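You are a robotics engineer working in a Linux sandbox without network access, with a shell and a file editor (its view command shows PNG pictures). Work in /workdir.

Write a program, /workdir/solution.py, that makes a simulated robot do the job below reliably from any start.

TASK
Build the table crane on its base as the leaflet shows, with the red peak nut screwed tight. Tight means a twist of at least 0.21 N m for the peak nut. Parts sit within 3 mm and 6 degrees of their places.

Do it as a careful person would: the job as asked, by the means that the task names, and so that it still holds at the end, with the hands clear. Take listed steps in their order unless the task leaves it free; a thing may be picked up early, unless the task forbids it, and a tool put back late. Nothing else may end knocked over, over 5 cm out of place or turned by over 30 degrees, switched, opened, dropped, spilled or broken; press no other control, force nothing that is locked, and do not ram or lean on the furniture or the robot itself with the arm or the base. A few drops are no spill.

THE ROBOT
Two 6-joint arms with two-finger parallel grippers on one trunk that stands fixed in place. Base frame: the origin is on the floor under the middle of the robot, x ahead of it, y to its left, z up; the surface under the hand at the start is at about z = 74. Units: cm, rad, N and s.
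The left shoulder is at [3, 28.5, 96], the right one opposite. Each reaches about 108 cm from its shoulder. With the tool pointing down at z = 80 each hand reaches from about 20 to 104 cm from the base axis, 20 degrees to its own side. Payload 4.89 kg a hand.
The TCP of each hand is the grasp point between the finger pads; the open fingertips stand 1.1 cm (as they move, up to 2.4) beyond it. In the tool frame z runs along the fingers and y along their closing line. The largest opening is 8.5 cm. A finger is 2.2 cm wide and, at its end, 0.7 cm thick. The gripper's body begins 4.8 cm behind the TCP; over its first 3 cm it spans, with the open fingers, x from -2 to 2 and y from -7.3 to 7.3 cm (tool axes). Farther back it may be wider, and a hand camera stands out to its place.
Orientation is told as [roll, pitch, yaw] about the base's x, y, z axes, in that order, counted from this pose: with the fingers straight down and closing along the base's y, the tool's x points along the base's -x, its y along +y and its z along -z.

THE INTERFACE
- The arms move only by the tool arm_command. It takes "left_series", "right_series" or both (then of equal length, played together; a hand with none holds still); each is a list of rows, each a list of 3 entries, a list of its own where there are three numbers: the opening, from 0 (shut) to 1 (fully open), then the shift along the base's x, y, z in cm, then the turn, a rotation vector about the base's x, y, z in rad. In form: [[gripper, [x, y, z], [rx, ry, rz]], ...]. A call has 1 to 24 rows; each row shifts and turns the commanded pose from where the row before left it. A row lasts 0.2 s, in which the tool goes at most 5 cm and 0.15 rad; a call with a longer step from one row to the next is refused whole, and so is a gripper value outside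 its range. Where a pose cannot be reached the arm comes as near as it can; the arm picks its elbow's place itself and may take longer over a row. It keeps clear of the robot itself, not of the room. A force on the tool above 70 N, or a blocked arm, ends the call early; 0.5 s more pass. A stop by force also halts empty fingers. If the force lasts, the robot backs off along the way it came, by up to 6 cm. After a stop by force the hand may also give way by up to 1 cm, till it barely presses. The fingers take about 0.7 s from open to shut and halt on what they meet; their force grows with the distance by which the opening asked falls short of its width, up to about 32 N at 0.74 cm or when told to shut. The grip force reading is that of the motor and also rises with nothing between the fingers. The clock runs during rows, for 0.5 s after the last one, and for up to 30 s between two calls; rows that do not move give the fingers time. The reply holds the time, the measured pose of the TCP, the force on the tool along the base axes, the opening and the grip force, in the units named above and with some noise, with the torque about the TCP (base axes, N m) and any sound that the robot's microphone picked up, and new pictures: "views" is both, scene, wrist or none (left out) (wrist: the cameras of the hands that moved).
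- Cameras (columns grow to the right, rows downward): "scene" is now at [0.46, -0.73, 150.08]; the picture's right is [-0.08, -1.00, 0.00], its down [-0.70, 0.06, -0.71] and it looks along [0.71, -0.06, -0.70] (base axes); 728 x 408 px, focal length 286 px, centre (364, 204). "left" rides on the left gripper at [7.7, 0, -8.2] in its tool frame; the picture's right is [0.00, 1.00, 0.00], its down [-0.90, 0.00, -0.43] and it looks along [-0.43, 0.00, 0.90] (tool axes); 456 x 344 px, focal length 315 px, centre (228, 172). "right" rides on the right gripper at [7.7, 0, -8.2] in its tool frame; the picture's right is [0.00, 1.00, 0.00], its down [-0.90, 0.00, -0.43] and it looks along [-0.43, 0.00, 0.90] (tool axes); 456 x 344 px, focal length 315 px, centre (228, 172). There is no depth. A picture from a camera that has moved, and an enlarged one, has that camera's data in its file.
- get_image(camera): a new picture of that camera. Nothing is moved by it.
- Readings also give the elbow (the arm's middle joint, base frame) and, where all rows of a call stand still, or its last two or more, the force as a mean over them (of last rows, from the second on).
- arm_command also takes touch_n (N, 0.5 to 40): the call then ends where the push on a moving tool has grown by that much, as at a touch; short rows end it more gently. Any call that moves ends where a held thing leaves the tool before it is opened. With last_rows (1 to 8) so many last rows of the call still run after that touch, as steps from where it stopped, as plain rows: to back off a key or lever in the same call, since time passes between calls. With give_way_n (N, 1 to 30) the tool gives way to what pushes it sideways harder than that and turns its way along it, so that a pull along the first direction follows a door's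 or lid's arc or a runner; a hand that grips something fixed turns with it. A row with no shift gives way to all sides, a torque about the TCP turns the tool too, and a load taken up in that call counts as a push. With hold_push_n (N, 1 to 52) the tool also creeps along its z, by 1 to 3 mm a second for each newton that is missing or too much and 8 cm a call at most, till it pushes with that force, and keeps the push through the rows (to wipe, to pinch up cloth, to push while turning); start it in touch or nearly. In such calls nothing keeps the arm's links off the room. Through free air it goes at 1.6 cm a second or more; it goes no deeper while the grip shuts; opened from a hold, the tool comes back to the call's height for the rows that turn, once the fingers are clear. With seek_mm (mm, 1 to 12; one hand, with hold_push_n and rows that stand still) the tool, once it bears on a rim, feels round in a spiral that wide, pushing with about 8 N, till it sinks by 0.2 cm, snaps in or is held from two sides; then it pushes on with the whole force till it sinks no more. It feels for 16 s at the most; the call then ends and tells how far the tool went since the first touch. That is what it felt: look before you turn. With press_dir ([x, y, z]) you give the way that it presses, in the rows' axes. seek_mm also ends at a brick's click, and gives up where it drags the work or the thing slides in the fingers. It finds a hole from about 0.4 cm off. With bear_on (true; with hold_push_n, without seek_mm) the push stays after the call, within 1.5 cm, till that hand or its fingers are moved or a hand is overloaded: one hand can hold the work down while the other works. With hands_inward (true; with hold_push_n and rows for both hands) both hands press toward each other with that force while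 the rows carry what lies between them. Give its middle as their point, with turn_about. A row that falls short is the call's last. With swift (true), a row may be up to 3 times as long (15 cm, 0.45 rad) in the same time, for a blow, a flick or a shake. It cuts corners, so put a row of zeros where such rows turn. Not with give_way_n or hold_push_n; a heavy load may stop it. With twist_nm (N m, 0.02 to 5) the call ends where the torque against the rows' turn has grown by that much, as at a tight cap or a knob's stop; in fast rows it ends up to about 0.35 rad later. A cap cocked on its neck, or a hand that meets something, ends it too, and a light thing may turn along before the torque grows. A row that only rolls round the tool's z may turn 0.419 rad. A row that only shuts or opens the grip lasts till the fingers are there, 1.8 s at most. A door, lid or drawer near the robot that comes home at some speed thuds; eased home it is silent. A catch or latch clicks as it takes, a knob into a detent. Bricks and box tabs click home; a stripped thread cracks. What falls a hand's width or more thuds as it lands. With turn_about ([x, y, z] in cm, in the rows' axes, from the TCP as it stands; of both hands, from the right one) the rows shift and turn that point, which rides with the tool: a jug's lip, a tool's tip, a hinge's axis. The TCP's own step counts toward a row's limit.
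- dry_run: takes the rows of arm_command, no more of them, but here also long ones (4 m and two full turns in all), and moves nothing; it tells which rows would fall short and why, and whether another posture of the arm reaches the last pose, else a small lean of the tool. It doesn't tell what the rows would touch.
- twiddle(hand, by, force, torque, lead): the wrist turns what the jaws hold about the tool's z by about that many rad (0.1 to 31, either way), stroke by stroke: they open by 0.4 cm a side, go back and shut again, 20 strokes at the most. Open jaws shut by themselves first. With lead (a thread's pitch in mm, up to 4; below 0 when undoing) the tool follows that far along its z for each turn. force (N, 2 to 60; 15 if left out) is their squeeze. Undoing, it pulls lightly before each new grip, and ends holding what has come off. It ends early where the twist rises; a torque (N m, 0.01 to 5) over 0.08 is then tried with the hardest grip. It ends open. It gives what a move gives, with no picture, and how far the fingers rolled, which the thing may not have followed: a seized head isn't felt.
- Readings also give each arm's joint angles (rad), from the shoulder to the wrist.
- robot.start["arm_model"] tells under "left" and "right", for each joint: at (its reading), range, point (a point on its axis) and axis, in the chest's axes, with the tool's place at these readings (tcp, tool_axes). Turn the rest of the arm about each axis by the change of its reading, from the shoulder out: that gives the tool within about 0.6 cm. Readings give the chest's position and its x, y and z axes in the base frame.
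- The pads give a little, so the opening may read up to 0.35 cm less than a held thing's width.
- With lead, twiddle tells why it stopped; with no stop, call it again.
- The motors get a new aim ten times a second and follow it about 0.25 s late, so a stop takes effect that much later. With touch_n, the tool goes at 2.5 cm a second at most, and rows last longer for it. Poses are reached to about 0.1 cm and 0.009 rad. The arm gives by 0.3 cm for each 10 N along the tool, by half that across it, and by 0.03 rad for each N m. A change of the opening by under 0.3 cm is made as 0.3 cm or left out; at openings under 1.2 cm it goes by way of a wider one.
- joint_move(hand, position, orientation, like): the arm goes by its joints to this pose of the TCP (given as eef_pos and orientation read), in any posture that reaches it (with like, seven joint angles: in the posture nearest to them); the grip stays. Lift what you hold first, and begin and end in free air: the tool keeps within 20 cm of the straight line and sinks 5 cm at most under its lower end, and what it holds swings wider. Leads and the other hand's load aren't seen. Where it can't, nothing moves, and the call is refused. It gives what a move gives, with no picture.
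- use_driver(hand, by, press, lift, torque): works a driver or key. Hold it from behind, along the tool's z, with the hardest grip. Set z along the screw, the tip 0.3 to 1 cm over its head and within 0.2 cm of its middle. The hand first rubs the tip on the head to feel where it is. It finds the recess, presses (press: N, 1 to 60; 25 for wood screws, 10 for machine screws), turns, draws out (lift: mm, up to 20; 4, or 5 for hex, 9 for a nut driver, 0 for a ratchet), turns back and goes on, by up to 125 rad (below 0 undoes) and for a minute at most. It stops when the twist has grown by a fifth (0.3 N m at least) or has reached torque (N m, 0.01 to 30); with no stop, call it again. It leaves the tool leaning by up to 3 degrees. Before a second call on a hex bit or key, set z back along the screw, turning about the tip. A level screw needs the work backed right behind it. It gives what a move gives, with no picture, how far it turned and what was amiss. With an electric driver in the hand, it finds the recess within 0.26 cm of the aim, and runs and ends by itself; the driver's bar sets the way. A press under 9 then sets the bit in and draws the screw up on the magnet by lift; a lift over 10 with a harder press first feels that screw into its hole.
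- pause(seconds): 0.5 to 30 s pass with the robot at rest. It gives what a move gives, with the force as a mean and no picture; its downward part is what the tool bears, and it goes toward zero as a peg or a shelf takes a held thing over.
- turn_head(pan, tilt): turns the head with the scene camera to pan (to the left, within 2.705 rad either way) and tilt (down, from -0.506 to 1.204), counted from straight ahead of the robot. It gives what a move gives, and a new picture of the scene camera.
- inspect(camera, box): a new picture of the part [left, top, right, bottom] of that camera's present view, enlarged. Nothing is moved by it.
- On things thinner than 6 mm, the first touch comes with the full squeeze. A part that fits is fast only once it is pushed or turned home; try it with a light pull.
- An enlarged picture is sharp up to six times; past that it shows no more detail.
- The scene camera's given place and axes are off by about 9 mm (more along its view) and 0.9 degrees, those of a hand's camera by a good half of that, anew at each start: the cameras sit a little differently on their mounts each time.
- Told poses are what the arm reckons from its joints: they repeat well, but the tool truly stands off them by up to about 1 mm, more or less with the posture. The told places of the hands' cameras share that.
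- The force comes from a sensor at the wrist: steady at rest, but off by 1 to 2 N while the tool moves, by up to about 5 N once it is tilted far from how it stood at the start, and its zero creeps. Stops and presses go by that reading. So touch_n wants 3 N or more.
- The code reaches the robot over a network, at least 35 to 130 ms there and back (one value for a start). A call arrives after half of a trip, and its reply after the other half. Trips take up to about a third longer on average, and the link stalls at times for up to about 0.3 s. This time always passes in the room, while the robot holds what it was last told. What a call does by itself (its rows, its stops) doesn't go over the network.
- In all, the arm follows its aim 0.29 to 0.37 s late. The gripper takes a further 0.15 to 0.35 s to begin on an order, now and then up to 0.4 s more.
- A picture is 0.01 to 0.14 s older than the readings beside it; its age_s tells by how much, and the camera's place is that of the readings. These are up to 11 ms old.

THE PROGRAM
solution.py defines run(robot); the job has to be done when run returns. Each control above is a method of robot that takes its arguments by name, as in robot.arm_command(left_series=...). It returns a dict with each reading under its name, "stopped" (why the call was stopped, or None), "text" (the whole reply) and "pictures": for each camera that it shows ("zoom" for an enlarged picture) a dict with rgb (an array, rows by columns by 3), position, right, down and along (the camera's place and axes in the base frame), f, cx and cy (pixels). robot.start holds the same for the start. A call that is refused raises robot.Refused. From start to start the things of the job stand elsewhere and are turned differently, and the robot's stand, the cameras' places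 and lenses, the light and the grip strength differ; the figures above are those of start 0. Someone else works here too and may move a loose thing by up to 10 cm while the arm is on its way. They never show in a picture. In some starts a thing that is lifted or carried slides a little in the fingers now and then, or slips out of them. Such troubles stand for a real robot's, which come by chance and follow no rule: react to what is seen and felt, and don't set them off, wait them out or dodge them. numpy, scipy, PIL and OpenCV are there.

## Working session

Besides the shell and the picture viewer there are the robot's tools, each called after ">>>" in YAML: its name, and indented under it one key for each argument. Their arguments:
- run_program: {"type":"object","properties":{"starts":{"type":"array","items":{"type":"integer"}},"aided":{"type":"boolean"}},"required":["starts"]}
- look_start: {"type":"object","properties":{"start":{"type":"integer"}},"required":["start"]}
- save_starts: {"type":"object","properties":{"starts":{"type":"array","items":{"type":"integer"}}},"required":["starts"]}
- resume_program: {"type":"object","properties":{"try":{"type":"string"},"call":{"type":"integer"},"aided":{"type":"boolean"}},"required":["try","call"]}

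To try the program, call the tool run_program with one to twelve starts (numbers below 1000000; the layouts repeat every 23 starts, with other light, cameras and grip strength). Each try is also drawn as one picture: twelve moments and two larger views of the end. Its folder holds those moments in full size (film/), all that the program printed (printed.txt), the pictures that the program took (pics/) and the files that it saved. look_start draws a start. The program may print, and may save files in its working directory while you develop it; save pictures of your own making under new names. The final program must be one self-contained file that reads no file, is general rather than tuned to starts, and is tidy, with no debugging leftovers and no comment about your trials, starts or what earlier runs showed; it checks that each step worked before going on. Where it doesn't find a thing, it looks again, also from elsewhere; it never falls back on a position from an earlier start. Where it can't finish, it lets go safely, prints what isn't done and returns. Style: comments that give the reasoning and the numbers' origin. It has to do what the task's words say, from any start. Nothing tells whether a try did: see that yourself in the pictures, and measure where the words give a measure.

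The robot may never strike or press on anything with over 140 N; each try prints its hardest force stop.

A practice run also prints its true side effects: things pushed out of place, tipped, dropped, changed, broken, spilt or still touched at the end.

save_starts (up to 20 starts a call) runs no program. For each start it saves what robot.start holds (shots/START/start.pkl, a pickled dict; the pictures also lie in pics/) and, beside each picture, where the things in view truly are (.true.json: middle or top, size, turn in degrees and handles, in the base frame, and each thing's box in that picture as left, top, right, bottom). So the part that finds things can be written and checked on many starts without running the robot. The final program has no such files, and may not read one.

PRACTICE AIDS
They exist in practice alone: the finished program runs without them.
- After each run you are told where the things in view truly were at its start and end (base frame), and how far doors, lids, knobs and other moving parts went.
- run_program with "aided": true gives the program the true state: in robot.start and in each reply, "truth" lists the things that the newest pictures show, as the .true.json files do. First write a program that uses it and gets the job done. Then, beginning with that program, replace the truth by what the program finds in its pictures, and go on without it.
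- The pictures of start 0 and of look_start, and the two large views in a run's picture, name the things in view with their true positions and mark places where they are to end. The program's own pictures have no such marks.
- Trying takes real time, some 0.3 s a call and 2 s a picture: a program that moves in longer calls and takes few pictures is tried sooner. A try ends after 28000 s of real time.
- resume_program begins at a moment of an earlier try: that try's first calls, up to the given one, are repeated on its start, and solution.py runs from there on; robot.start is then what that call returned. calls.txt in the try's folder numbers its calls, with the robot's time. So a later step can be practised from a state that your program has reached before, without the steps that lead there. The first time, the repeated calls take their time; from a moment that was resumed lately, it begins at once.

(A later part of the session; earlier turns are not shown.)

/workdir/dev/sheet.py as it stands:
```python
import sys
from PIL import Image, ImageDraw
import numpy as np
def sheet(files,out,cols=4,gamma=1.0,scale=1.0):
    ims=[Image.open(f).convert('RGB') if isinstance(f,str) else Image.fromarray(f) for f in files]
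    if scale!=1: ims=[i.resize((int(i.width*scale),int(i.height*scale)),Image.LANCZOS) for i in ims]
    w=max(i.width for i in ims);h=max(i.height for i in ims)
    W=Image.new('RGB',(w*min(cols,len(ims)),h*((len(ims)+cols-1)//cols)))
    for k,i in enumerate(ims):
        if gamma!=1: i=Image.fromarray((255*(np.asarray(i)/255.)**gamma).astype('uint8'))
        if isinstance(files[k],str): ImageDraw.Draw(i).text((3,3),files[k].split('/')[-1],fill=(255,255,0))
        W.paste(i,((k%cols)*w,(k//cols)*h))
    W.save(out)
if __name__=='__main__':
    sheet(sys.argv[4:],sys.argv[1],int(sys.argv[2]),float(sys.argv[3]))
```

```bash
cd /workdir; cat src/g_view.py | head -150; cat dev/vt.py; head -40 runs/mock_0_1/notes.txt
```

```text
# ------------------------------------------------------------------- seeing

COLOURS = ['table', 'orange', 'red', 'yellow', 'blue', 'stone', 'white', 'paper', 'dark', 'black']
TABLE_COLOUR = np.array([.75, 1, .89], np.float32)    # the table's green in white light


def ramp(x, zero, one):
    return np.clip((x - zero) / (one - zero), 0, 1)


def table_colour(image):
    """The table's colour in a picture, or None.  Warm or cold light moves red against blue, but not green against both."""
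    r, g, b = np.log(image[::3, ::3] + 1).transpose(2, 0, 1)
    table = (np.abs(2 * g - r - b - .42) < .17) & (np.abs(b - r - .2) < .35) & (g > 4.1)
    return np.median(image[::3, ::3][table], 0) if table.mean() > .06 else None


def sort_colours(image):
    """For each of COLOURS, how much each pixel looks like it.  The image is scaled to the table's colour.

    The limits lie midway between the colours that the parts show in sun and shade.
    """
    red, green, blue = image.transpose(2, 0, 1)
    light, tint = image.mean(2), 2 * green - red - blue
    r, g, b = np.log(image + .06).transpose(2, 0, 1)
    # The table's tint is 0.36; grey sides pick up a third of that from it.
    grey = ramp(tint, .23, .15) * ramp(np.abs(r - b), .6, .35)
    window = ramp(b - r, .3, .5) * ramp(light, .4, .3) * ramp(b - g, .3, .15)
    return {'table': ramp(tint, .17, .25) * ramp(np.abs(r - b + .17), .35, .25),
            'orange': ramp(r - b, .4, .9) * ramp(r - g, .25, .45) * ramp(r - g, 1.15, .9),
            'red': ramp(r - g, .5, .9) * ramp(g - b, .55, .3),
            'yellow': ramp(g - b, .45, .9) * ramp(r - g, .5, .35),
            'blue': ramp(b - g, .15, .35) * ramp(b - r, .4, .8),
            'stone': grey * ramp(light, .12, .25) * ramp(light, 1.45, 1.25),
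            'white': np.maximum(grey * (.8 * ramp(light, .25, .45) + .2 * ramp(light, 1.05, 1.2)), .8 * window),
            'paper': grey * ramp(light, .9, 1.1),
            'dark': grey * ramp(light, .1, .2) * ramp(light, .95, .75),
            'black': ramp(light, .45, .3) * ramp(np.abs(r - b), 1, .7)}


def entry(planes, origin, rays):
    """How far along each ray a convex hull begins; inf for a miss."""
    rate = rays @ planes[:, :3].T + 1e-12
    at = -(planes[:, :3] @ origin + planes[:, 3]) / rate
    near, far = np.where(rate < 0, at, 0).max(-1), np.where(rate > 0, at, np.inf).min(-1)
    return np.where(near < far, near, np.inf)


class View:
    """What a hand's camera sees with the tool at a pose; a picture is added once the hand is there."""

    def __init__(self, hand, tool, gap):
        self.hand, self.tool, self.gap = hand, tool, gap
        self.f, self.centre, self.size = hand.lens

    def expose(self, rgb):
        image = cv2.GaussianBlur(rgb.astype(np.float32), (0, 0), .8)
        seen = table_colour(image)
        if seen is not None:
            self.hand.white = seen / TABLE_COLOUR
        self.image = image / self.hand.white
        self.colours = sort_colours(self.image)
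        return self

    @property
    def camera(self):
        return self.tool @ self.hand.mount

    def project(self, points):
        """Pixels and depths of points."""
        local = apply(inverse(self.camera), points)
        depth = np.maximum(local[..., 2], .1)
        return self.centre + self.f * local[..., :2] / depth[..., None], depth

    def frames(self, point):
        return (np.abs(self.project(point[None])[0] - self.centre) < self.size / 2).all()

    def rays(self, pixels):
        """Directions through pixels, each 1 cm of depth long."""
        return np.concatenate([(pixels - self.centre) / self.f, np.ones_like(pixels[..., :1])], -1) @ self.camera[:3, :3].T


class Sight:
    """What a view has to offer past the fingers and the things that are known already."""

    def __init__(self, view, things):
        self.view = view
        # Drawn at half size: the depth of the nearest known surface, and the number of its colour.
        half = view.size // 2
        depth, paint = np.full(half[::-1], 999, np.float32), np.zeros(half[::-1], np.uint8)
        balls = np.vstack([pad_balls(view.gap), gripper_balls(view.gap) + [0, 0, 0, .25]])
        pixels, far = view.project(apply(view.tool, balls[:, :3]))
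        for i in np.argsort(-far):
            if far[i] > 4:
                radius = int(view.f * balls[i, 3] / far[i] / 2 + 1)
                cv2.circle(depth, tuple(int(x) for x in pixels[i] / 2), radius, far[i] - balls[i, 3], -1)
        for thing in things:
            eye = apply(inverse(thing.pose), view.camera[None, :3, 3])[0]
            for planes, corners, colour in thing.shape.hulls:
                pixels = view.project(apply(thing.pose, corners))[0] / 2
                (u0, v0), (u1, v1) = np.clip([pixels.min(0), pixels.max(0) + 2], 0, half).astype(int)
                if u1 > u0 and v1 > v0:
                    rays = view.rays(2 * np.dstack(np.meshgrid(np.arange(u0, u1), np.arange(v0, v1))) + .5)
                    found = entry(planes, eye, rays @ thing.pose[:3, :3])
                    nearer = found < depth[v0:v1, u0:u1]
                    depth[v0:v1, u0:u1][nearer] = found[nearer]
                    paint[v0:v1, u0:u1][nearer] = COLOURS.index(colour) if colour in COLOURS else 0
        # Widened by 3 pixels, so that a known thing's own rim isn't taken for something else.
        depth, paint = (cv2.resize(a, tuple(view.size), interpolation=cv2.INTER_NEAREST) for a in (depth, paint))
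        self.front = cv2.erode(depth, np.ones((7, 7), np.uint8))
        self.paint = np.where(paint > 0, paint, cv2.dilate(paint, np.ones((7, 7), np.uint8)))
        self.maps = {}

    def evidence(self, colour, pixels, depth):
        """How much the pixels look like a new thing of this colour, and whether it could be seen there at that depth."""
        if colour not in self.maps:
            colours, own = self.view.colours, COLOURS.index(colour)
            explained = np.choose(self.paint, [np.float32(0)] + [colours[c] for c in COLOURS[1:]])
            self.maps[colour] = colours[colour] * (1 - explained), np.where((self.paint == own) & (own > 0), 0, self.front)
        likeness, front = self.maps[colour]
        return sample(likeness, pixels), sample(front, pixels, cv2.INTER_NEAREST) > depth


def sample(image, pixels, how=cv2.INTER_LINEAR):
    """Values of an image at rows x columns of pixel positions; 0 outside it."""
    pixels = np.clip(pixels, -9, 9999).astype(np.float32)
    return cv2.remap(image, pixels[..., 0], pixels[..., 1], how)


def fill(image, pixels, value):
    """Paints the convex outline of some points, to a sixteenth of a pixel."""
    cv2.fillConvexPoly(image, cv2.convexHull((16 * np.clip(pixels, -999, 1999)).astype(np.int32)), value, shift=4)


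class Marks:
    """The points on a part's edges that a view would show with the part at T."""

    def __init__(self, sight, shape, T):
        self.sight, self.view, self.shape, self.pose = sight, sight.view, shape, T
        view, edges, eye = sight.view, shape.edges, apply(inverse(T), sight.view.camera[None, :3, 3])[0]
        to_eye = unit(eye - edges[:, :3])
        facing = np.c_[(to_eye * edges[:, 6:9]).sum(1), (to_eye * edges[:, 9:12]).sum(1)]
        # An edge shows where it is on the outline, or is sharp and has both its faces in view.
        counts = edges[:, 13] * np.where((facing[:, 0] > 0) != (facing[:, 1] > 0), 1, edges[:, 12] * (facing.min(1) > .08))
        edges = np.c_[edges[:, :6], counts][counts > 0]
        for planes, _, _ in shape.hulls:
            edges = edges[entry(planes + [0, 0, 0, .02], eye, edges[:, :3] - eye) > 1]
        pixels, depth = view.project(apply(T, edges[:, :3]))
        free = (np.abs(pixels - view.centre) < view.size / 2 - 4).all(1) & (depth > 3)
        free[free] = sight.front[tuple(pixels[free].astype(int).T[::-1])] > depth[free] - .5
"""Development only: views from recorded runs."""
import sys; sys.path.insert(0,'/workdir/dev')
from crane import *
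import crane,rec,truth,pickle,time,copy
from sheet import sheet
np.set_printoptions(precision=3,suppress=True,linewidth=200)
K=make_kit()
class FH: pass
def load(run,ns=None):
    """n -> view, with .things (Thing list) and .held"""
    L=rec.load(run); S=L[0][2]; H={}
    for side in('left','right'): H[side]=Hand(type('R',(),{'start':S}),side)
    V={};n=0
    for i,(name,k,r,tag) in enumerate(L[1:]):
        if name=='note': note=k; continue
        n+=1
        if name=='get_image' and (ns is None or n in ns):
            _,side,tool,gap,things,mount,table=note; h=copy.copy(H[side]); h.tool,h.gap,h.mount=tool,gap,mount
            v=View(h,tool,gap).expose(r['pictures'][side]['rgb']); H[side].white=h.white; v.tag=tag; v.n=n; v.table=table; v.rgb=r['pictures'][side]['rgb']
            v.things=[Thing(K[a],b) for a,b,c in things]; v.held=next((t for t,x in zip(v.things,things) if x[2]),None); v.truth=r.get('truth'); V[n]=v
    return V
def canvas(v,s=2,g=.8):
    im=cv2.resize((255*np.clip(v.image*.6,0,1)**g).astype('uint8'),None,fx=s,fy=s,interpolation=cv2.INTER_CUBIC)
    cv2.putText(im,str(v.n),(3,20),0,.7,(255,0,255),1,cv2.LINE_AA); return im
def draw(im,v,shape,T,sight=None,s=2,col=None):
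    m=Marks(sight or Sight(v,[]),shape,T).match(.1)
    for p,st,o in zip(v.project(apply(T,m.points))[0],m.strength,m.offsets):
        c=col or ((0,255,255) if st>.5 and abs(o)<1.5 else (255,0,255) if st>.5 else (255,255,255))
        cv2.circle(im,tuple(np.round(((p+.5)*s-.5)*16).astype(int)),12,c,-1,cv2.LINE_AA,4)
    return im
 18    25    4 found base 0.90 [71.69 -6.98 74.59] 0.53 True
 26    38   15 calibrated right [-0.02 -0.00 0.01 -0.00 0.00 -0.00 0.01 -0.02 0.01 0.00] [0.93 0.91 0.91 0.90]
 35    58   26 calibrated left [-0.00 0.01 -0.00 0.00 0.00 -0.00 0.01 -0.02 0.03 0.00] [0.88 0.89 0.92 0.89]
 35    58   27 found mast 0.87 [72.31 -49.20 77.00] 0.09 True
 35    58   27 found mast 0.88 [72.22 -37.57 77.00] 0.46 True
 35    58   28 found mast 0.90 [63.51 -26.70 77.00] 0.15 True
 35    58   29 found jib 0.85 [95.34 -5.67 74.80] 0.16 True
 35    58   31 found deck 0.73 [93.56 -33.32 75.60] 0.61 True
 35    58   31 found slab 0.94 [91.10 38.91 74.80] 0.32 True
 35    58   32 found slab 0.93 [76.11 21.40 74.80] 0.35 True
 35    58   33 found slab 0.94 [84.57 10.00 74.80] 0.85 True
 35    58   34 found slab 0.93 [79.28 35.01 74.80] 0.58 True
 35    58   34 found cab 0.89 [85.00 -43.25 75.50] 0.32 True
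 35    58   35 found winch 0.79 [62.90 19.51 75.30] 0.37 True
 35    58   36 found nut 0.78 [81.03 -23.58 75.37] 100.61 True
 35    58   37 found hook 0.85 [87.04 -18.25 75.41] 79.67 True
 35    58   38 found stand 0.94 [85.60 -32.90 76.65] 0.22 True
 39    66   40 guess counterweight 0.91 [66.91 9.27 75.50] 179.67 True
 39    66   40 tracked counterweight 0.91 [66.91 9.27 75.50] 179.67 True
 80   146   60 move left slab True 0.44 0.00 0.00 
 82   149   60 refit slab 0.91 [0.02 0.00]
 83   151   60 at pick None [0.00 -0.00 -0.00]
 84   152   60 gap 3.60 3.60
 86   156   61 in hand slab 0.86 [-0.00 -0.00 0.02] [0.05 0.05 -0.00] 3.60
 86   156   61 built base 0.92 0.58 [0.01 -0.01 0.04] [-0.05 -0.01 0.06]
 88   158   61 in hand slab 0.86 [0.00 0.00 -0.00] [0.05 0.03 -0.00] 3.60
 88   158   62 built base 0.92 1.09 [-0.01 0.00 -0.02] [0.02 0.01 -0.07]
 89   159   62 above [-0.00 0.00 3.50]
 91   166   62 push force [-0.00 0.00 -0.09] [0 0 0]
 94   169   62 built base 0.91 0.82 [-0.00 0.01 -0.02] [0.05 -0.03 0.04]
 94   169   62 seated slab 0.92 0.92 [-0.00 0.01 -0.04] [0.02 -0.18 -0.06]
 94   169   63 move left slab True 0.45 0.00 0.00 
 96   173   63 refit slab 0.90 [0.04 0.00]
 97   175   63 at pick None [-0.00 -0.00 0.00]
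 98   176   63 gap 3.60 3.60
100   181   63 in hand slab 0.85 [-0.00 0.00 0.01] [0.08 0.08 0.01] 3.60
100   181   64 built base 0.94 0.55 [-0.00 0.00 0.00] [-0.06 0.04 -0.15]
102   183   64 in hand slab 0.85 [0.00 0.00 -0.00] [0.05 0.02 -0.01] 3.60
102   183   64 built base 0.95 1.05 [-0.00 0.00 -0.01] [0.02 -0.01 0.07]
103   184   64 above [-0.00 0.00 3.50]
```

```bash
cd /workdir; cat src/f_plan.py
```

```text
# ------------------------------------------------------------------ planning

MOST_TILT = 62 * DEG    # beyond this the wrist comes down to the table
LEAST_SPARE = .5        # stretch kept in hand, as the elbow is slow near straight
WAY_ROOM = 1.3          # room kept on the way between places
LOOSE_HEIGHT = 6.6      # the tallest loose part
CARRY = 3.              # what one more carry costs, as against a poor grip or a tilted hand
LIFT = 2.5              # height above a grip or a place at which a way begins or ends


def tilts(tools):
    return np.arccos(np.clip(-tools[..., 2, 2], -1, 1))


def level_pads(shape, tools, roll=0.):
    """Whether the pads close about level.  A round part would roll away from others; one with flat sides may lie askew."""
    return np.abs(tools[:, 2, 1]) < (.14 if shape.round else .72) + roll


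def backed(tools, distance):
    """Open hands drawn back from a part: straight up, or along the pads where these are more than 15 degrees askew."""
    y = tools[..., :3, 1]
    return shifted(tools, distance * unit(UP - y * y[..., 2:] * (np.abs(y[..., 2:]) > .27)))


def arm_line(arm, A, B):
    """Poses from A to B with the last joint turning evenly, so that it never meets its end stop."""
    roll = arm.rolls(np.array([A, B]))
    angle = abs(roll[1] - roll[0]) + 1.2 * length(A[:3, 2] - B[:3, 2])
    t = np.linspace(0, 1, int(max(apart(A, B)[0] / 1.2, angle / .07)) + 2)
    mixed = np.multiply.outer(1 - t, A) + np.multiply.outer(t, B)
    return arm.tools(mixed[:, :3, 3], unit(mixed[:, :3, 2]), roll[0] * (1 - t) + roll[1] * t)


def find_way(world, arm, A, B, gap, things, load=None):
    """Legs of a short, free way from A to B, or None.  If it can, it passes above any loose part, as one may have been moved."""
    return way_above(world, arm, A, B, gap, things, load, LOOSE_HEIGHT) or way_above(world, arm, A, B, gap, things, load, 0)


def way_above(world, arm, A, B, gap, things, load, height):
    ends = np.array([A, B])
    end_room = world.hand_room(arm, ends, gap, things, load)
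    end_spare = min(arm.spare(ends).min(), LEAST_SPARE) - .05
    rolls = arm.rolls(ends)
    # If it can be helped, a part isn't carried over the table's front edge, where it would be lost if it slipped.
    least_x = min(*ends[:, 0, 3], *world.spots[:, 0]) - 2 if height and load is not None else 0
    known = {}

    def free(P, Q):
        key = P.tobytes() + Q.tobytes()
        if key not in known:
            leg = arm_line(arm, P, Q)
            known[key] = None
            if arm.spare(leg).min() > end_spare and leg[:, 0, 3].min() > least_x:
                # Near its ends a way can't have more room than they have.
                away = np.linalg.norm(leg[:, None, :3, 3] - ends[:, :3, 3], axis=2)
                needed = np.minimum(WAY_ROOM, (np.minimum(end_room - .1, .6) + .07 * away).min(1))
                floor = np.clip(1.5 * (np.linalg.norm(leg[:, None, :2, 3] - ends[:, :2, 3], axis=2).min(1) - 5), 0, height)
                if all((world.hand_room(arm, leg[k], gap, things, load, floor[k]) >= needed[k]).all()
                       for k in (slice(2, None, 5), slice(None))):
                    known[key] = leg
        return known[key]

    def corner(k, d, tilt=1.):
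        """End k shifted by d, with that share of its tilt, and drawn in toward the shoulder as far as the reach demands."""
        p = ends[k, :3, 3] + d - np.arange(0, 25, 1.5)[:, None] * unit((ends[k, :3, 3] - arm.root) * [1, 1, 0])
        tools = arm.tools(p, np.tile(unit(ends[k, :3, 2] * [tilt, tilt, 1]), (len(p), 1)), np.full(len(p), rolls[k]))
        return tools[np.argmax(arm.spare(tools) > LEAST_SPARE + .3)]

    def ways():
        yield [A, B]
        low = min(A[2, 3], B[2, 3])
        levels = world.table + np.array([7, 10, 13, 17, 22, 28, 34, 40, 47])
        for z in levels[levels > low + 1]:
            above = [corner(k, (z - T[2, 3]) * UP) if z > T[2, 3] + .5 else T for k, T in enumerate(ends)]
            yield from ([A, above[0], B], [A, above[1], B], [A, *above, B])
        # A hand that is tilted far may have to be righted before it can swing round.
        for z in levels[levels > low + 4][::2]:
            above = [corner(k, max(z - T[2, 3], 0) * UP) for k, T in enumerate(ends)]
            righted = [corner(k, max(z - T[2, 3], 0) * UP, .4) for k, T in enumerate(ends)]
            yield [A, above[0], *righted, above[1], B]
        # Out from under the jib, or round the tower: corners drawn by lot.
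        lots = np.random.default_rng(0)
        exits = [[corner(k, d) for d in lots.uniform([-16, -16, 0], [8, 16, 14], (40, 3))] for k in (0, 1)]
        exits = [[T] + [Q for Q in drawn if free(*[(T, Q), (Q, T)][k]) is not None][:6]
                 for k, (T, drawn) in enumerate(zip(ends, exits))]
        for P, Q, z in itertools.product(*exits, levels[[3, 6, 8]]):
            above = [corner(k, T[:3, 3] - ends[k, :3, 3] + max(z - T[2, 3], 0) * UP) for k, T in enumerate((P, Q))]
            yield [A, P, *above, Q, B]

    for stops in ways():
        pairs = [(P, Q) for P, Q in zip(stops, stops[1:]) if sum(apart(P, Q)) > 1e-3] or [(A, B)]
        if all(free(P, Q) is not None for P, Q in pairs):
            return [free(P, Q) for P, Q in pairs]
    return None


def stance_costs(world, arm, shape, T, grips, things, rise, rolls=(0,), shut_cost=.6):
    """For each grip on a part at T: the cost of the best tool pose (inf if there is none), and that pose.

    The hand has to be free to rise that far from it.  A roll tips the hand about its x axis for more reach;
    the part then rights itself between the closing pads.  shut_cost is paid where the way straight up is barred.
    """
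    tips = [pose([0, 0, fingertip(g.width) - .5]) for g in grips]
    rolled = np.array([[g.tool @ tip @ pose([0, 0, -g.width / 2 * abs(a)], turn([a, 0, 0])) @ inverse(tip)
                        for a in rolls] for g, tip in zip(grips, tips)])
    tools = (T @ shape.alike[None, :, None] @ rolled[:, None]).reshape(-1, 4, 4)
    count = len(shape.alike) * len(rolls)
    roll = np.abs(np.resize(rolls, len(tools)))
    ok = (tilts(tools) < MOST_TILT) & level_pads(shape, tools, roll)
    cost = np.full(len(tools), np.inf)
    high = [t for t in things if t.middle[2] > world.table + LOOSE_HEIGHT]
    for gap in {g.open for g in grips}:
        i = np.flatnonzero(ok & np.repeat([g.open == gap for g in grips], count))
        spare = np.minimum(arm.spare(tools[i]), arm.spare(shifted(tools[i], rise * UP)))
        i, spare = i[spare > LEAST_SPARE], spare[spare > LEAST_SPARE]
        room = np.full(len(i), np.inf)
        for up in (0, rise / 2, rise):
            if len(i):
                room = np.minimum(room, world.hand_room(arm, backed(tools[i], up), gap, things))
                i, spare, room = i[room > .15], spare[room > .15], room[room > .15]
        if len(i):
            shut = np.min([world.hand_room(arm, shifted(tools[i], up * UP), gap, high) for up in (7, 12, 17, 22)], 0) < .8
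            cost[i] = (.8 * tilts(tools[i]) ** 2 + 8 * roll[i] + .6 * np.maximum(0, 1 - room / .6) + np.where(shut, shut_cost, 0)
                       + .4 * np.maximum(0, 1 - spare / 2.5) + .03 * arm.rolls(tools[i]) ** 2
                       + .5 * world.blocks_view(shifted(tools[i], rise * UP), high))
    cost, tools = cost.reshape(len(grips), count), tools.reshape(len(grips), count, 4, 4)
    best = cost.argmin(1)
    return cost.min(1), tools[np.arange(len(grips)), best]


def cheapest(options):
    return min(cost.min() for cost, _ in options.values())


class Move:
    """One carry: a hand takes a part with a grip at pick and lets go of it at place; if final, that is on the crane.

    A move without a place is a rough pinch, after which the part is set down as well as may be.
    """

    def __init__(self, cost, hand, thing, grip, pick, place, final):
        self.cost, self.hand, self.thing, self.grip = cost, hand, thing, grip
        self.pick, self.place, self.final = pick, place, final


class Planner:
    def __init__(self, world, hands):
        self.world, self.hands = world, hands
        self.cleared = {}    # for each part, where it lay when it was last found to stay within reach
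        self.failed = []     # tool poses at which something went wrong

    def next_move(self):
        """The next carry: one that tidies up or makes room for later steps if that is needed, else one that serves this step."""
        world, number, step = self.world, len(self.world.crane), self.world.step
        for thing in world.loose():
            thing.vague |= sum(length(tool[:3, 3] - thing.middle) < 3 for tool in self.failed) > 2
        for thing in world.awkward():
            move = None if thing.vague else self.put_aside(thing)
            move = move or self.pinch(thing) or self.make_room(thing)
            if move:
                return move
        move = self.bring_base() if number == 1 else self.rescue() if step.name in ('mast', 'deck', 'jib') else None
        if move:
            return move
        places = self.places(number, world.things)
        picks = {thing: self.picks(thing, world.others(thing)) for thing in world.loose(step.name)}
        moves = [move for thing in picks for move in self.direct(thing, picks[thing], places)]
        for move in sorted(moves, key=lambda move: move.cost)[:6]:
            if self.passable(move, picks[move.thing], step.depth + 1):
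                return move
        # Either the place is hemmed in, or the parts lie badly.
        if cheapest(places) > cheapest(self.places(number, world.others(*world.loose()))) + 1:
            thing = min(world.loose(), key=lambda t: length(t.middle - world.place[:3, 3]) - t.shape.radius)
            move = self.put_aside(thing) or self.pinch(thing)
            if move:
                return move
        for thing in picks:
            move = self.detour(thing, picks[thing], places) or self.make_room(thing) or self.pinch(thing)
            if move:
                return move
        raise Stuck(('no hand can take the %s to its place' if picks else 'the %s is nowhere to be seen') % step.name)

    def passable(self, move, picks, rise):
        """Whether there are ways to the part and on to its place.  If there is none to it, that pick is struck off."""
        world, hand, shape, above = self.world, move.hand, move.thing.shape, backed(move.pick, LIFT)
        if not find_way(world, hand.arm, hand.rest, above, move.grip.open, world.things):
            costs, tools = picks[hand]
            costs[np.abs(tools - move.pick)[:, :3, :3].max((1, 2)) < .1] = np.inf
            return False
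        return bool(find_way(world, hand.arm, above, shifted(move.place, rise * UP), move.grip.width,
                             world.others(move.thing), carried(shape, move.grip.tool)))

    def places(self, number, things, crane=None):
        """Options to put in the part with this number.  The wrist turns the nut, so that has to be held from straight above."""
        step, part = STEPS[number - 1], (crane or self.world.foreseen())[number]
        return self.options(part.shape, part.pose, things, step.depth + 1, .01 if step.name == 'nut' else math.pi)

    def put_aside(self, thing):
        """A move to a spot where a part can be had when its turn comes."""
        world, number = self.world, last_turn(thing.shape)
        ahead = world.foreseen()[len(world.crane):number]
        places = self.places(number, world.others(*world.loose()) + ahead)
        return self.detour(thing, self.picks(thing, world.others(thing)), places, ahead)

    def rescue(self):
        """A move for a part that the growing crane would shut in."""
        world = self.world
        for thing in world.loose():
            number = last_turn(thing.shape)
            if number > len(world.crane) and length(thing.middle - self.cleared.get(thing, 0)) > .5:
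                gone = [t for t in world.loose() if last_turn(t.shape) < number]
                then = world.others(thing, *gone) + world.foreseen()[len(world.crane):number]
                self.cleared[thing] = thing.middle
                # A grip that only just works may not work by then; at a cost of 1.3 the hand is tilted by about 50 degrees.
                now = cheapest(self.picks(thing, world.others(thing, *gone)))
                fair = self.within_reach(thing, then, max(1.3, now + .5))
                move = None if fair else self.put_aside(thing) or self.make_room(thing)
                if move:
                    del self.cleared[thing]
                    return move
        return None

    def within_reach(self, thing, things, limit=np.inf):
        """Whether a hand can take a part, at less than that cost, and bring it out."""
        for hand, (cost, tools) in self.picks(thing, things).items():
            for k in np.argsort(cost)[:2]:
                grip = thing.shape.grips[k]
                if cost[k] < limit and find_way(self.world, hand.arm, shifted(tools[k], LIFT * UP), hand.rest, grip.width,
                                              things, carried(thing.shape, grip.tool)):
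                    return True
        return False

    def make_room(self, thing):
        """A move that takes a neighbour away, if neighbours are what keeps the hands off a part."""
        world = self.world
        gaps = {t: world.part_room(thing, [t]) + length(t.middle - thing.middle) / 5 for t in world.loose() if t is not thing}
        near = sorted((t for t in gaps if gaps[t] < 6), key=gaps.get)
        if self.within_reach(thing, world.others(thing)) or not self.within_reach(thing, world.others(thing, *near)):
            return None
        alone = [t for t in near if self.within_reach(thing, world.others(thing, t))]
        return next(filter(None, map(self.put_aside, alone + near)), None)

    def bring_base(self):
        """A move that slides the base, as little as may be, to where the hands reach all of the crane."""
        world = self.world
        base = world.crane[0]
        fixed = world.others(base, *world.loose())

        def serves(T):
            crane = world.foreseen(T)
            return all(cheapest(self.places(n, fixed + crane[:n], crane)) < 1.1 for n in (10, 13, 15, 14, 11, 12))

        def in_the_way(shift):
            path = [Thing(base.shape, shifted(base.pose, t * shift)) for t in np.linspace(0, 1, int(length(shift)) + 2)[1:]]
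            return [t for t in world.others(base) if world.part_room(t, path) < min(.8, world.part_room(t, [base]) - .05)]

        if serves(base.pose):
            return None
        shifts = grid(np.arange(-18, 1, 1.5), np.arange(-15, 16, 1.5), (0,))
        # Putting a part out of the way counts as much as 4 cm more of sliding.
        blocks = [in_the_way(shift) for shift in shifts]
        for k in np.argsort([length(shift) + 4 * len(things) for shift, things in zip(shifts, blocks)]):
            T = shifted(base.pose, shifts[k])
            if not set(blocks[k]) & set(fixed) and serves(T):
                if blocks[k]:
                    move = self.put_aside(blocks[k][0])
                else:
                    things = world.others(base)
                    picks = self.picks(base, things)
                    hand = min(picks, key=lambda h: picks[h][0].min())
                    best = picks[hand][0].argmin()
                    pick = picks[hand][1][best]
                    move = Move(0, hand, base, base.shape.grips[best], pick, shifted(pick, shifts[k]), False)
                if move and np.isfinite(move.cost):
                    return move
        return None

    def options(self, shape, T, things, rise=LIFT, pitch=math.pi, **more):
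        """For each hand, the cost of every grip on a part at T, and the tool poses."""
        ks = [k for k, g in enumerate(shape.grips) if g.pitch <= pitch]
        found = {}
        for hand in self.hands:
            cost, tools = np.full(len(shape.grips), np.inf), np.zeros((len(shape.grips), 4, 4))
            cost[ks], tools[ks] = stance_costs(self.world, hand.arm, shape, T, [shape.grips[k] for k in ks], things, rise, **more)
            found[hand] = (cost + self.penalties(tools), tools)
        return found

    def picks(self, thing, things):
        """Options to take a part where it is, with rolled hands if no level hand does well."""
        found = self.options(thing.shape, thing.pose, things)
        if cheapest(found) > .8:
            found = self.options(thing.shape, thing.pose, things, rolls=np.arange(-15, 16, 5) * DEG)
        own = np.array([g.cost for g in thing.shape.grips])
        return {hand: (cost + own, tools) for hand, (cost, tools) in found.items()}

    def direct(self, thing, picks, places):
        """Moves that take a part to its place with one grip, the best first."""
        moves = []
        for hand in self.hands:
            cost = picks[hand][0] + places[hand][0]
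            moves += [Move(cost[k], hand, thing, thing.shape.grips[k], picks[hand][1][k], places[hand][1][k], True)
                      for k in np.argsort(cost)[:4] if np.isfinite(cost[k])]
        return sorted(moves, key=lambda move: move.cost)

    def free_spots(self, thing, things, count=14):
        """Well spaced spots on the table, those with much room and near the part first."""
        points = np.c_[self.world.spots, np.full(len(self.world.spots), self.world.table)]
        room = np.full(len(points), 9. + thing.shape.radius)
        for other in things:
            room = np.minimum(room, np.linalg.norm(points[:, None, :2] - other.balls[0][:, ::3, :2], axis=2).min(1))
        merit = room - .08 * np.linalg.norm(points - thing.middle, axis=1) - .15 * np.maximum(points[:, 0] - 74, 0)
        spots = []
        while len(spots) < count and merit.max() > -np.inf:
            spots.append(points[merit.argmax()])
            merit[np.linalg.norm(points - spots[-1], axis=1) < 6] = -np.inf
        return spots

    def detour(self, thing, picks, places, ahead=()):
        """A move that sets a part down where, or as, it is fewer carries from its place.

        ahead: parts of the crane that will stand by then.
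        """
        shape, world = thing.shape, self.world
        own = np.array([g.cost for g in shape.grips])
        levels = np.array([rest_costs(shape, k) for k in range(len(shape.rests))])
        # What is still to pay once the part is held with a grip: its place, or another rest and so on.
        onward = {hand: places[hand][0] + own for hand in self.hands}
        for _ in shape.rests:
            from_rest = (levels + np.minimum(*onward.values())).min(1)
            by_table = (levels + from_rest[:, None]).min(0) + own + CARRY
            onward = {hand: np.minimum(cost, by_table) for hand, cost in onward.items()}
        now, then = world.others(thing), world.others(thing) + list(ahead)
        ideals = (levels + np.minimum(*(cost for cost, _ in picks.values()))).min(1) + from_rest
        spots = self.free_spots(thing, then)
        best = None
        for r in np.argsort(ideals):
            for rank, spot in enumerate(spots):
                if np.isinf(ideals[r]) or best and best.cost < ideals[r] + .15 * rank:
                    break
                for yaw in np.arange(0, 360, 30) * DEG:
                    T = lying(shape, shape.rests[r], yaw, spot)
                    if world.part_room(Thing(shape, T), then) < 1.5:
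                        continue
                    cost, hand, k, tool = self.best_stance(shape, T, now, levels[r], {h: picks[h][0] for h in picks})
                    if np.isfinite(cost) and not (best and cost + from_rest[r] > best.cost):
                        cost += self.best_stance(shape, T, then, levels[r], onward, shut_cost=5)[0] + .05 * rank
                        move = Move(cost, hand, thing, shape.grips[k], picks[hand][1][k], tool, False)
                        if cost < (best.cost if best else np.inf) and self.passable(move, picks, LIFT):
                            best = move
        return best

    def pinch(self, thing):
        """A move that takes a part anyhow, when none of its own grips leads anywhere."""
        world, grips = self.world, list_pinches(thing)
        for k in range(0, min(len(grips), 1500), 150):
            moves = []
            for hand in self.hands:
                costs, tools = stance_costs(world, hand.arm, thing.shape, thing.pose, grips[k:k + 150], world.things, LIFT)
                moves += [Move(cost + grip.cost, hand, thing, grip, tool, None, False)
                          for cost, grip, tool in zip(costs + self.penalties(tools), grips[k:], tools) if np.isfinite(cost)]
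            for move in sorted(moves, key=lambda move: move.cost)[:12]:
                # Should the part slip out, the pads mustn't shut on something else.
                arm, gaps = move.hand.arm, np.arange(0, move.grip.width, 1.5)
                if (all(world.hand_room(arm, move.pick[None], gap, world.others(thing))[0] > -.3 for gap in gaps)
                        and find_way(world, arm, move.hand.rest, backed(move.pick, LIFT), move.grip.open, world.things)):
                    return move
        return None

    def way_down(self, hand):
        """The tool pose at which a hand sets down what it holds: in a rest, as near to one as the hand can turn it, or as it was."""
        world, thing, things = self.world, hand.holds, self.world.others(hand.holds)
        shape, gap = thing.shape, hand.width + 2 * SLACK
        costs, downs = release_costs(shape, hand.grip[:3, :3])
        # Where the fingers stand out beyond the part, it has to fall the last bit.
        balls = np.vstack([pad_balls(gap), gripper_balls(gap) + [0, 0, 0, .25]])
        falls = (apply(hand.grip, balls[:, :3]) @ downs.T + balls[:, 3:]).max(0) + .25 - (shape.corners @ downs.T).max(0)
        falls, spots = np.maximum(falls, 0), self.free_spots(thing, things, 8)
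        for k, spot in itertools.product(np.argsort(costs + 1.5 * falls)[:12], spots):
            poses = lying(shape, shape.lowered(downs[k]), np.arange(0, 360, 30) * DEG, spot + falls[k] * UP)
            tools = poses[[world.part_room(Thing(shape, T), things) > 2 for T in poses]] @ hand.grip
            tools = tools[hand.arm.spare(shifted(tools, 2 * LIFT * UP)) > 2] if len(tools) else tools
            for tool in sorted(tools, key=lambda T: apart(T, hand.tool)[1]):
                if (world.hand_room(hand.arm, shifted(tool, np.outer([0, LIFT, 9], UP)), gap, things).min() > .15
                        and find_way(world, hand.arm, shifted(hand.tool, LIFT * UP), shifted(tool, LIFT * UP), hand.gap, things, hand.load)):
                    return tool
        return hand.origin

    def penalties(self, tools):
        """Tool poses at which something went wrong before are tried again only if nothing else is nearly as good."""
        return sum((np.abs(tools - tool)[:, :3] < [.3, .3, .3, 1.5]).all((1, 2)) for tool in self.failed)

    def best_stance(self, shape, T, things, least, dues, **more):
        """Tries the most promising grips on a part at T.  Gives cost (with its dues), hand, grip number and tool pose."""
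        best = (np.inf, None, None, None)
        for hand in self.hands:
            promise = least + dues[hand]
            ks = [k for k in np.argsort(promise)[:6] if np.isfinite(promise[k])]
            if ks:
                cost, tools = stance_costs(self.world, hand.arm, shape, T, [shape.grips[k] for k in ks], things, LIFT, **more)
                cost += dues[hand][ks]
                if cost.min() < best[0]:
                    best = (cost.min(), hand, ks[cost.argmin()], tools[cost.argmin()])
        return best


def lying(shape, rest, yaw, spot):
    """The pose of a part in one of its rests, with its middle over a spot."""
    T = spin(yaw) @ rest
    return shifted(T, spot - apply(T, shape.middle[None])[..., 0, :] * [1, 1, 0])


@functools.lru_cache(None)
def rest_costs(shape, number):
    """What each grip costs at the least on a part in one of its rests on an empty table."""
    costs = []
    for grip in shape.grips:
        tools = shape.rests[number] @ shape.alike @ grip.tool
        balls = np.vstack([pad_balls(grip.open), gripper_balls(grip.open) + [0, 0, 0, .25]])
        low = (apply(tools, balls[:, :3])[..., 2] - balls[:, 3]).min(1)
        ok = (tilts(tools) < MOST_TILT) & level_pads(shape, tools) & (low > .15)
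        costs.append(np.where(ok, .8 * tilts(tools) ** 2, np.inf).min())
    return np.array(costs)


@functools.lru_cache(None)
def rest_dues(shape):
    """For each direction that points down in a rest: the angle to the nearest rest from which the part's own grips lead to its usual one."""
    grips = np.isfinite([rest_costs(shape, k) for k in range(len(shape.rests))])
    handy = shape.downs[np.linalg.matrix_power(grips @ grips.T, 4)[0]].reshape(-1, 3)
    return np.arccos(np.minimum(shape.downs.reshape(-1, 3) @ handy.T, 1).max(1))


def release_costs(shape, axes):
    """Costs of letting go of a part with one or another direction of it pointing down, and these directions.

    axes: the tool's, in the part's frame.  The part should be near a handy rest, and should lie low so that it can't fall far.
    """
    t, a = grid(np.arange(0, 61, 10) * DEG, np.arange(0, 360, 15) * DEG)[23:].T
    rests = shape.downs.reshape(-1, 3)
    downs = np.vstack([rests, np.c_[np.sin(t) * np.cos(a), np.sin(t) * np.sin(a), np.cos(t)] @ axes.T])
    tilt, askew = (np.arccos(np.clip(x, -1, 1)) for x in (downs @ axes[:, 2], (downs @ rests.T).max(1)))
    height = ((shape.corners - shape.middle) @ downs.T).max(0)
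    costs = 2 * (askew + rest_dues(shape)[(downs @ rests.T).argmax(1)]) + .3 * height + .3 * tilt ** 2
    return np.where(tilt < MOST_TILT, costs, np.inf), downs


def list_pinches(thing):
    """Grips on any two opposite patches of a part as it lies, the best first: firm, near its middle, and fit to right it."""
    shape, axes = thing.shape, thing.pose[:3, :3]
    skin, up = shape.skin[np.linalg.norm(shape.skin - shape.middle, axis=1) < 8] - shape.middle, axes[2]
    # The pads close level, or along one of the part's own axes.
    lines = np.vstack([spin(np.arange(0, 360, 20) * DEG)[:, :3, 0] @ axes, np.eye(3), -np.eye(3)])
    grips = []
    for y, pitch in itertools.product(lines[np.abs(lines @ up) < .72], np.array([0, -25, 25, -50, 50]) * DEG):
        z = turn(pitch * y) @ unit((y @ up) * y - up)
        R = np.c_[np.cross(y, z), y, z]
        points, turning = skin @ R, release_costs(shape, R)[0].min()
        for x in np.arange(-5.6, 5.7, .7):
            strip = points[np.abs(points[:, 0] - x) < 1.1]
            for tip in strip[:, 2].min() + np.array([.7, 1.3, 2.2, 3.2, 4.4]) if len(strip) else ():
                under = strip[(strip[:, 2] < tip) & (strip[:, 2] > tip - 3.75)]
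                low, high = under[:, 1].min(initial=0), under[:, 1].max(initial=0)
                one, other = under[under[:, 1] < low + .15, ::2], under[under[:, 1] > high - .15, ::2]
                if 1 < high - low < 7 and len(one) and len(other):
                    # How far the two patches face each other; the pads' friction holds an offset of a fifth of the width.
                    facing = np.minimum(one.max(0), other.max(0)) - np.maximum(one.min(0), other.min(0))
                    if facing.min() > -.2 * (high - low):
                        width = math.ceil(4 * (high - low)) / 4
                        tool = pose(shape.middle + R @ [x, (low + high) / 2, tip - fingertip(width)], R)
                        lever = length(np.vstack([one, other]).mean(0))
                        grips.append(Grip(tool, width, turning + .2 * lever - .7 * np.minimum(facing, 1).sum()))
    return sorted(grips, key=lambda grip: grip.cost)
```

```bash
cd /workdir; for r in runs/016_*; do echo $r; grep -c found $r/notes.txt; grep -E "counterweight|guess|tracked" $r/notes.txt; done; grep -E "found counterweight|guess|tracked" runs/mock_*/notes.txt | head -40
```

```text
runs/016_start1
17
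 35    76  196 found counterweight 0.89 [86.11 16.33 75.49] 0.23 True
 35    76  197 found counterweight 0.92 [88.66 6.15 75.49] 0.98 True
runs/016_start10
17
 35    78  185 found counterweight 0.87 [72.64 10.04 75.56] 0.68 True
 35    78  188 found counterweight 0.89 [71.15 35.94 75.56] 0.26 True
runs/016_start19
17
 35    78  191 found counterweight 0.82 [94.05 33.13 75.46] 0.11 True
 35    78  193 found counterweight 0.84 [62.98 31.86 75.46] 0.83 True
 43   113  236 guess slab 0.91 [87.42 16.90 74.76] 1.05 True
 43   113  236 tracked slab 0.91 [87.42 16.90 74.76] 1.05 True
runs/016_start3
17
 35    75  175 found counterweight 0.91 [94.78 32.95 75.52] 0.53 True
 35    75  177 found counterweight 0.91 [82.95 12.65 75.52] 0.32 True
runs/016_start5
17
 35    79  173 found counterweight 0.88 [100.99 38.23 75.58] 0.17 True
 35    79  174 found counterweight 0.87 [65.90 26.31 75.58] 0.46 True
runs/016_start8
17
 35    76  165 found counterweight 0.88 [76.97 37.45 75.53] 0.75 True
 35    76  166 found counterweight 0.87 [76.39 31.48 75.53] 0.40 True
runs/mock_0_1/notes.txt: 39    66   40 guess counterweight 0.91 [66.91 9.27 75.50] 179.67 True
runs/mock_0_1/notes.txt: 39    66   40 tracked counterweight 0.91 [66.91 9.27 75.50] 179.67 True
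runs/mock_0_1/notes.txt:329   726  131 guess counterweight 0.44 [62.59 -1.26 96.56] 3.09 False
runs/mock_0_1/notes.txt:336   742  134 tracked counterweight 0.27 [62.53 -1.29 96.70] 5.81 False
runs/mock_0_1/notes.txt:385   835  171 guess counterweight 0.44 [62.60 -1.27 96.56] 3.21 False
runs/mock_0_1/notes.txt:392   851  174 tracked counterweight 0.27 [62.54 -1.28 96.69] 5.83 False
runs/mock_0_1/notes.txt:441   943  208 guess counterweight 0.44 [62.58 -1.26 96.57] 2.38 False
runs/mock_0_1/notes.txt:448   960  211 tracked counterweight 0.27 [62.49 -1.35 96.71] 4.23 False
runs/mock_0_1/notes.txt:497  1052  247 guess counterweight 0.44 [62.60 -1.26 96.56] 3.37 False
runs/mock_0_1/notes.txt:504  1069  250 tracked counterweight 0.27 [62.53 -1.28 96.70] 5.63 False
runs/mock_10_4/notes.txt: 35    59   36 found counterweight 0.90 [72.62 9.99 75.50] 0.52 True
runs/mock_10_4/notes.txt: 44    78   45 guess counterweight 0.92 [71.27 35.90 75.44] 89.59 True
runs/mock_10_4/notes.txt: 44    78   45 tracked counterweight 0.92 [71.27 35.90 75.44] 89.59 True
runs/mock_10_4/notes.txt:173   301   99 guess jib 0.87 [100.11 -22.63 74.80] 0.43 True
runs/mock_10_4/notes.txt:173   301   99 tracked jib 0.87 [100.11 -22.63 74.80] 0.43 True
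runs/mock_10_4/notes.txt:183   318  119 guess jib 0.86 [100.11 -22.64 74.80] 0.44 True
runs/mock_10_4/notes.txt:183   318  119 tracked jib 0.86 [100.11 -22.64 74.80] 0.44 True
runs/mock_10_4/notes.txt:194   339  138 guess jib 0.86 [100.11 -22.63 74.80] 0.46 True
runs/mock_10_4/notes.txt:194   339  138 tracked jib 0.86 [100.11 -22.63 74.80] 0.46 True
runs/mock_10_4/notes.txt:204   355  158 guess jib 0.86 [100.11 -22.64 74.80] 0.44 True
runs/mock_10_4/notes.txt:204   355  158 tracked jib 0.86 [100.11 -22.64 74.80] 0.44 True
runs/mock_10_4/notes.txt:257   460  175 guess nut 0.86 [69.81 -13.71 75.70] 0.13 True
runs/mock_10_4/notes.txt:257   460  175 tracked nut 0.86 [69.81 -13.71 75.70] 0.13 True
runs/mock_10_4/notes.txt:278   501  190 guess nut 0.79 [68.03 -19.06 75.38] 100.86 True
runs/mock_10_4/notes.txt:278   501  190 tracked nut 0.79 [68.03 -19.06 75.38] 100.86 True
runs/mock_10_4/notes.txt:358   799  219 guess cab 0.76 [72.57 -25.65 75.55] 89.66 True
runs/mock_10_4/notes.txt:365   816  224 tracked cab 0.89 [72.56 -25.56 75.56] 178.04 True
runs/mock_2_2/notes.txt: 39    66   42 guess counterweight 0.93 [93.79 16.86 75.50] 0.68 True
runs/mock_2_2/notes.txt: 39    66   42 tracked counterweight 0.93 [93.79 16.86 75.50] 0.68 True
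runs/mock_2_2/notes.txt: 39    66   43 guess counterweight 0.92 [100.00 16.22 75.50] 179.51 True
runs/mock_2_2/notes.txt: 39    66   43 tracked counterweight 0.92 [100.00 16.22 75.50] 179.51 True
runs/mock_2_2/notes.txt: 91   160   60 guess slab 0.94 [80.77 23.18 74.80] 179.06 True
runs/mock_2_2/notes.txt: 91   160   60 tracked slab 0.94 [80.77 23.18 74.80] 179.06 True
runs/mock_2_2/notes.txt:114   200   72 guess mast 0.88 [72.34 -17.82 77.00] 0.20 True
runs/mock_2_2/notes.txt:114   200   72 tracked mast 0.88 [72.34 -17.82 77.00] 0.20 True
runs/mock_2_2/notes.txt:120   210   79 guess mast 0.92 [77.16 -18.53 77.00] 0.27 True
runs/mock_2_2/notes.txt:120   210   79 tracked mast 0.92 [77.16 -18.53 77.00] 0.27 True
runs/mock_2_2/notes.txt:133   231   86 guess mast 0.88 [76.84 -14.06 77.00] 0.22 True
runs/mock_2_2/notes.txt:133   231   86 tracked mast 0.88 [76.84 -14.06 77.00] 0.22 True
runs/mock_2_2/notes.txt:146   252   92 guess mast 0.92 [74.89 -11.58 77.60] 179.87 True
```

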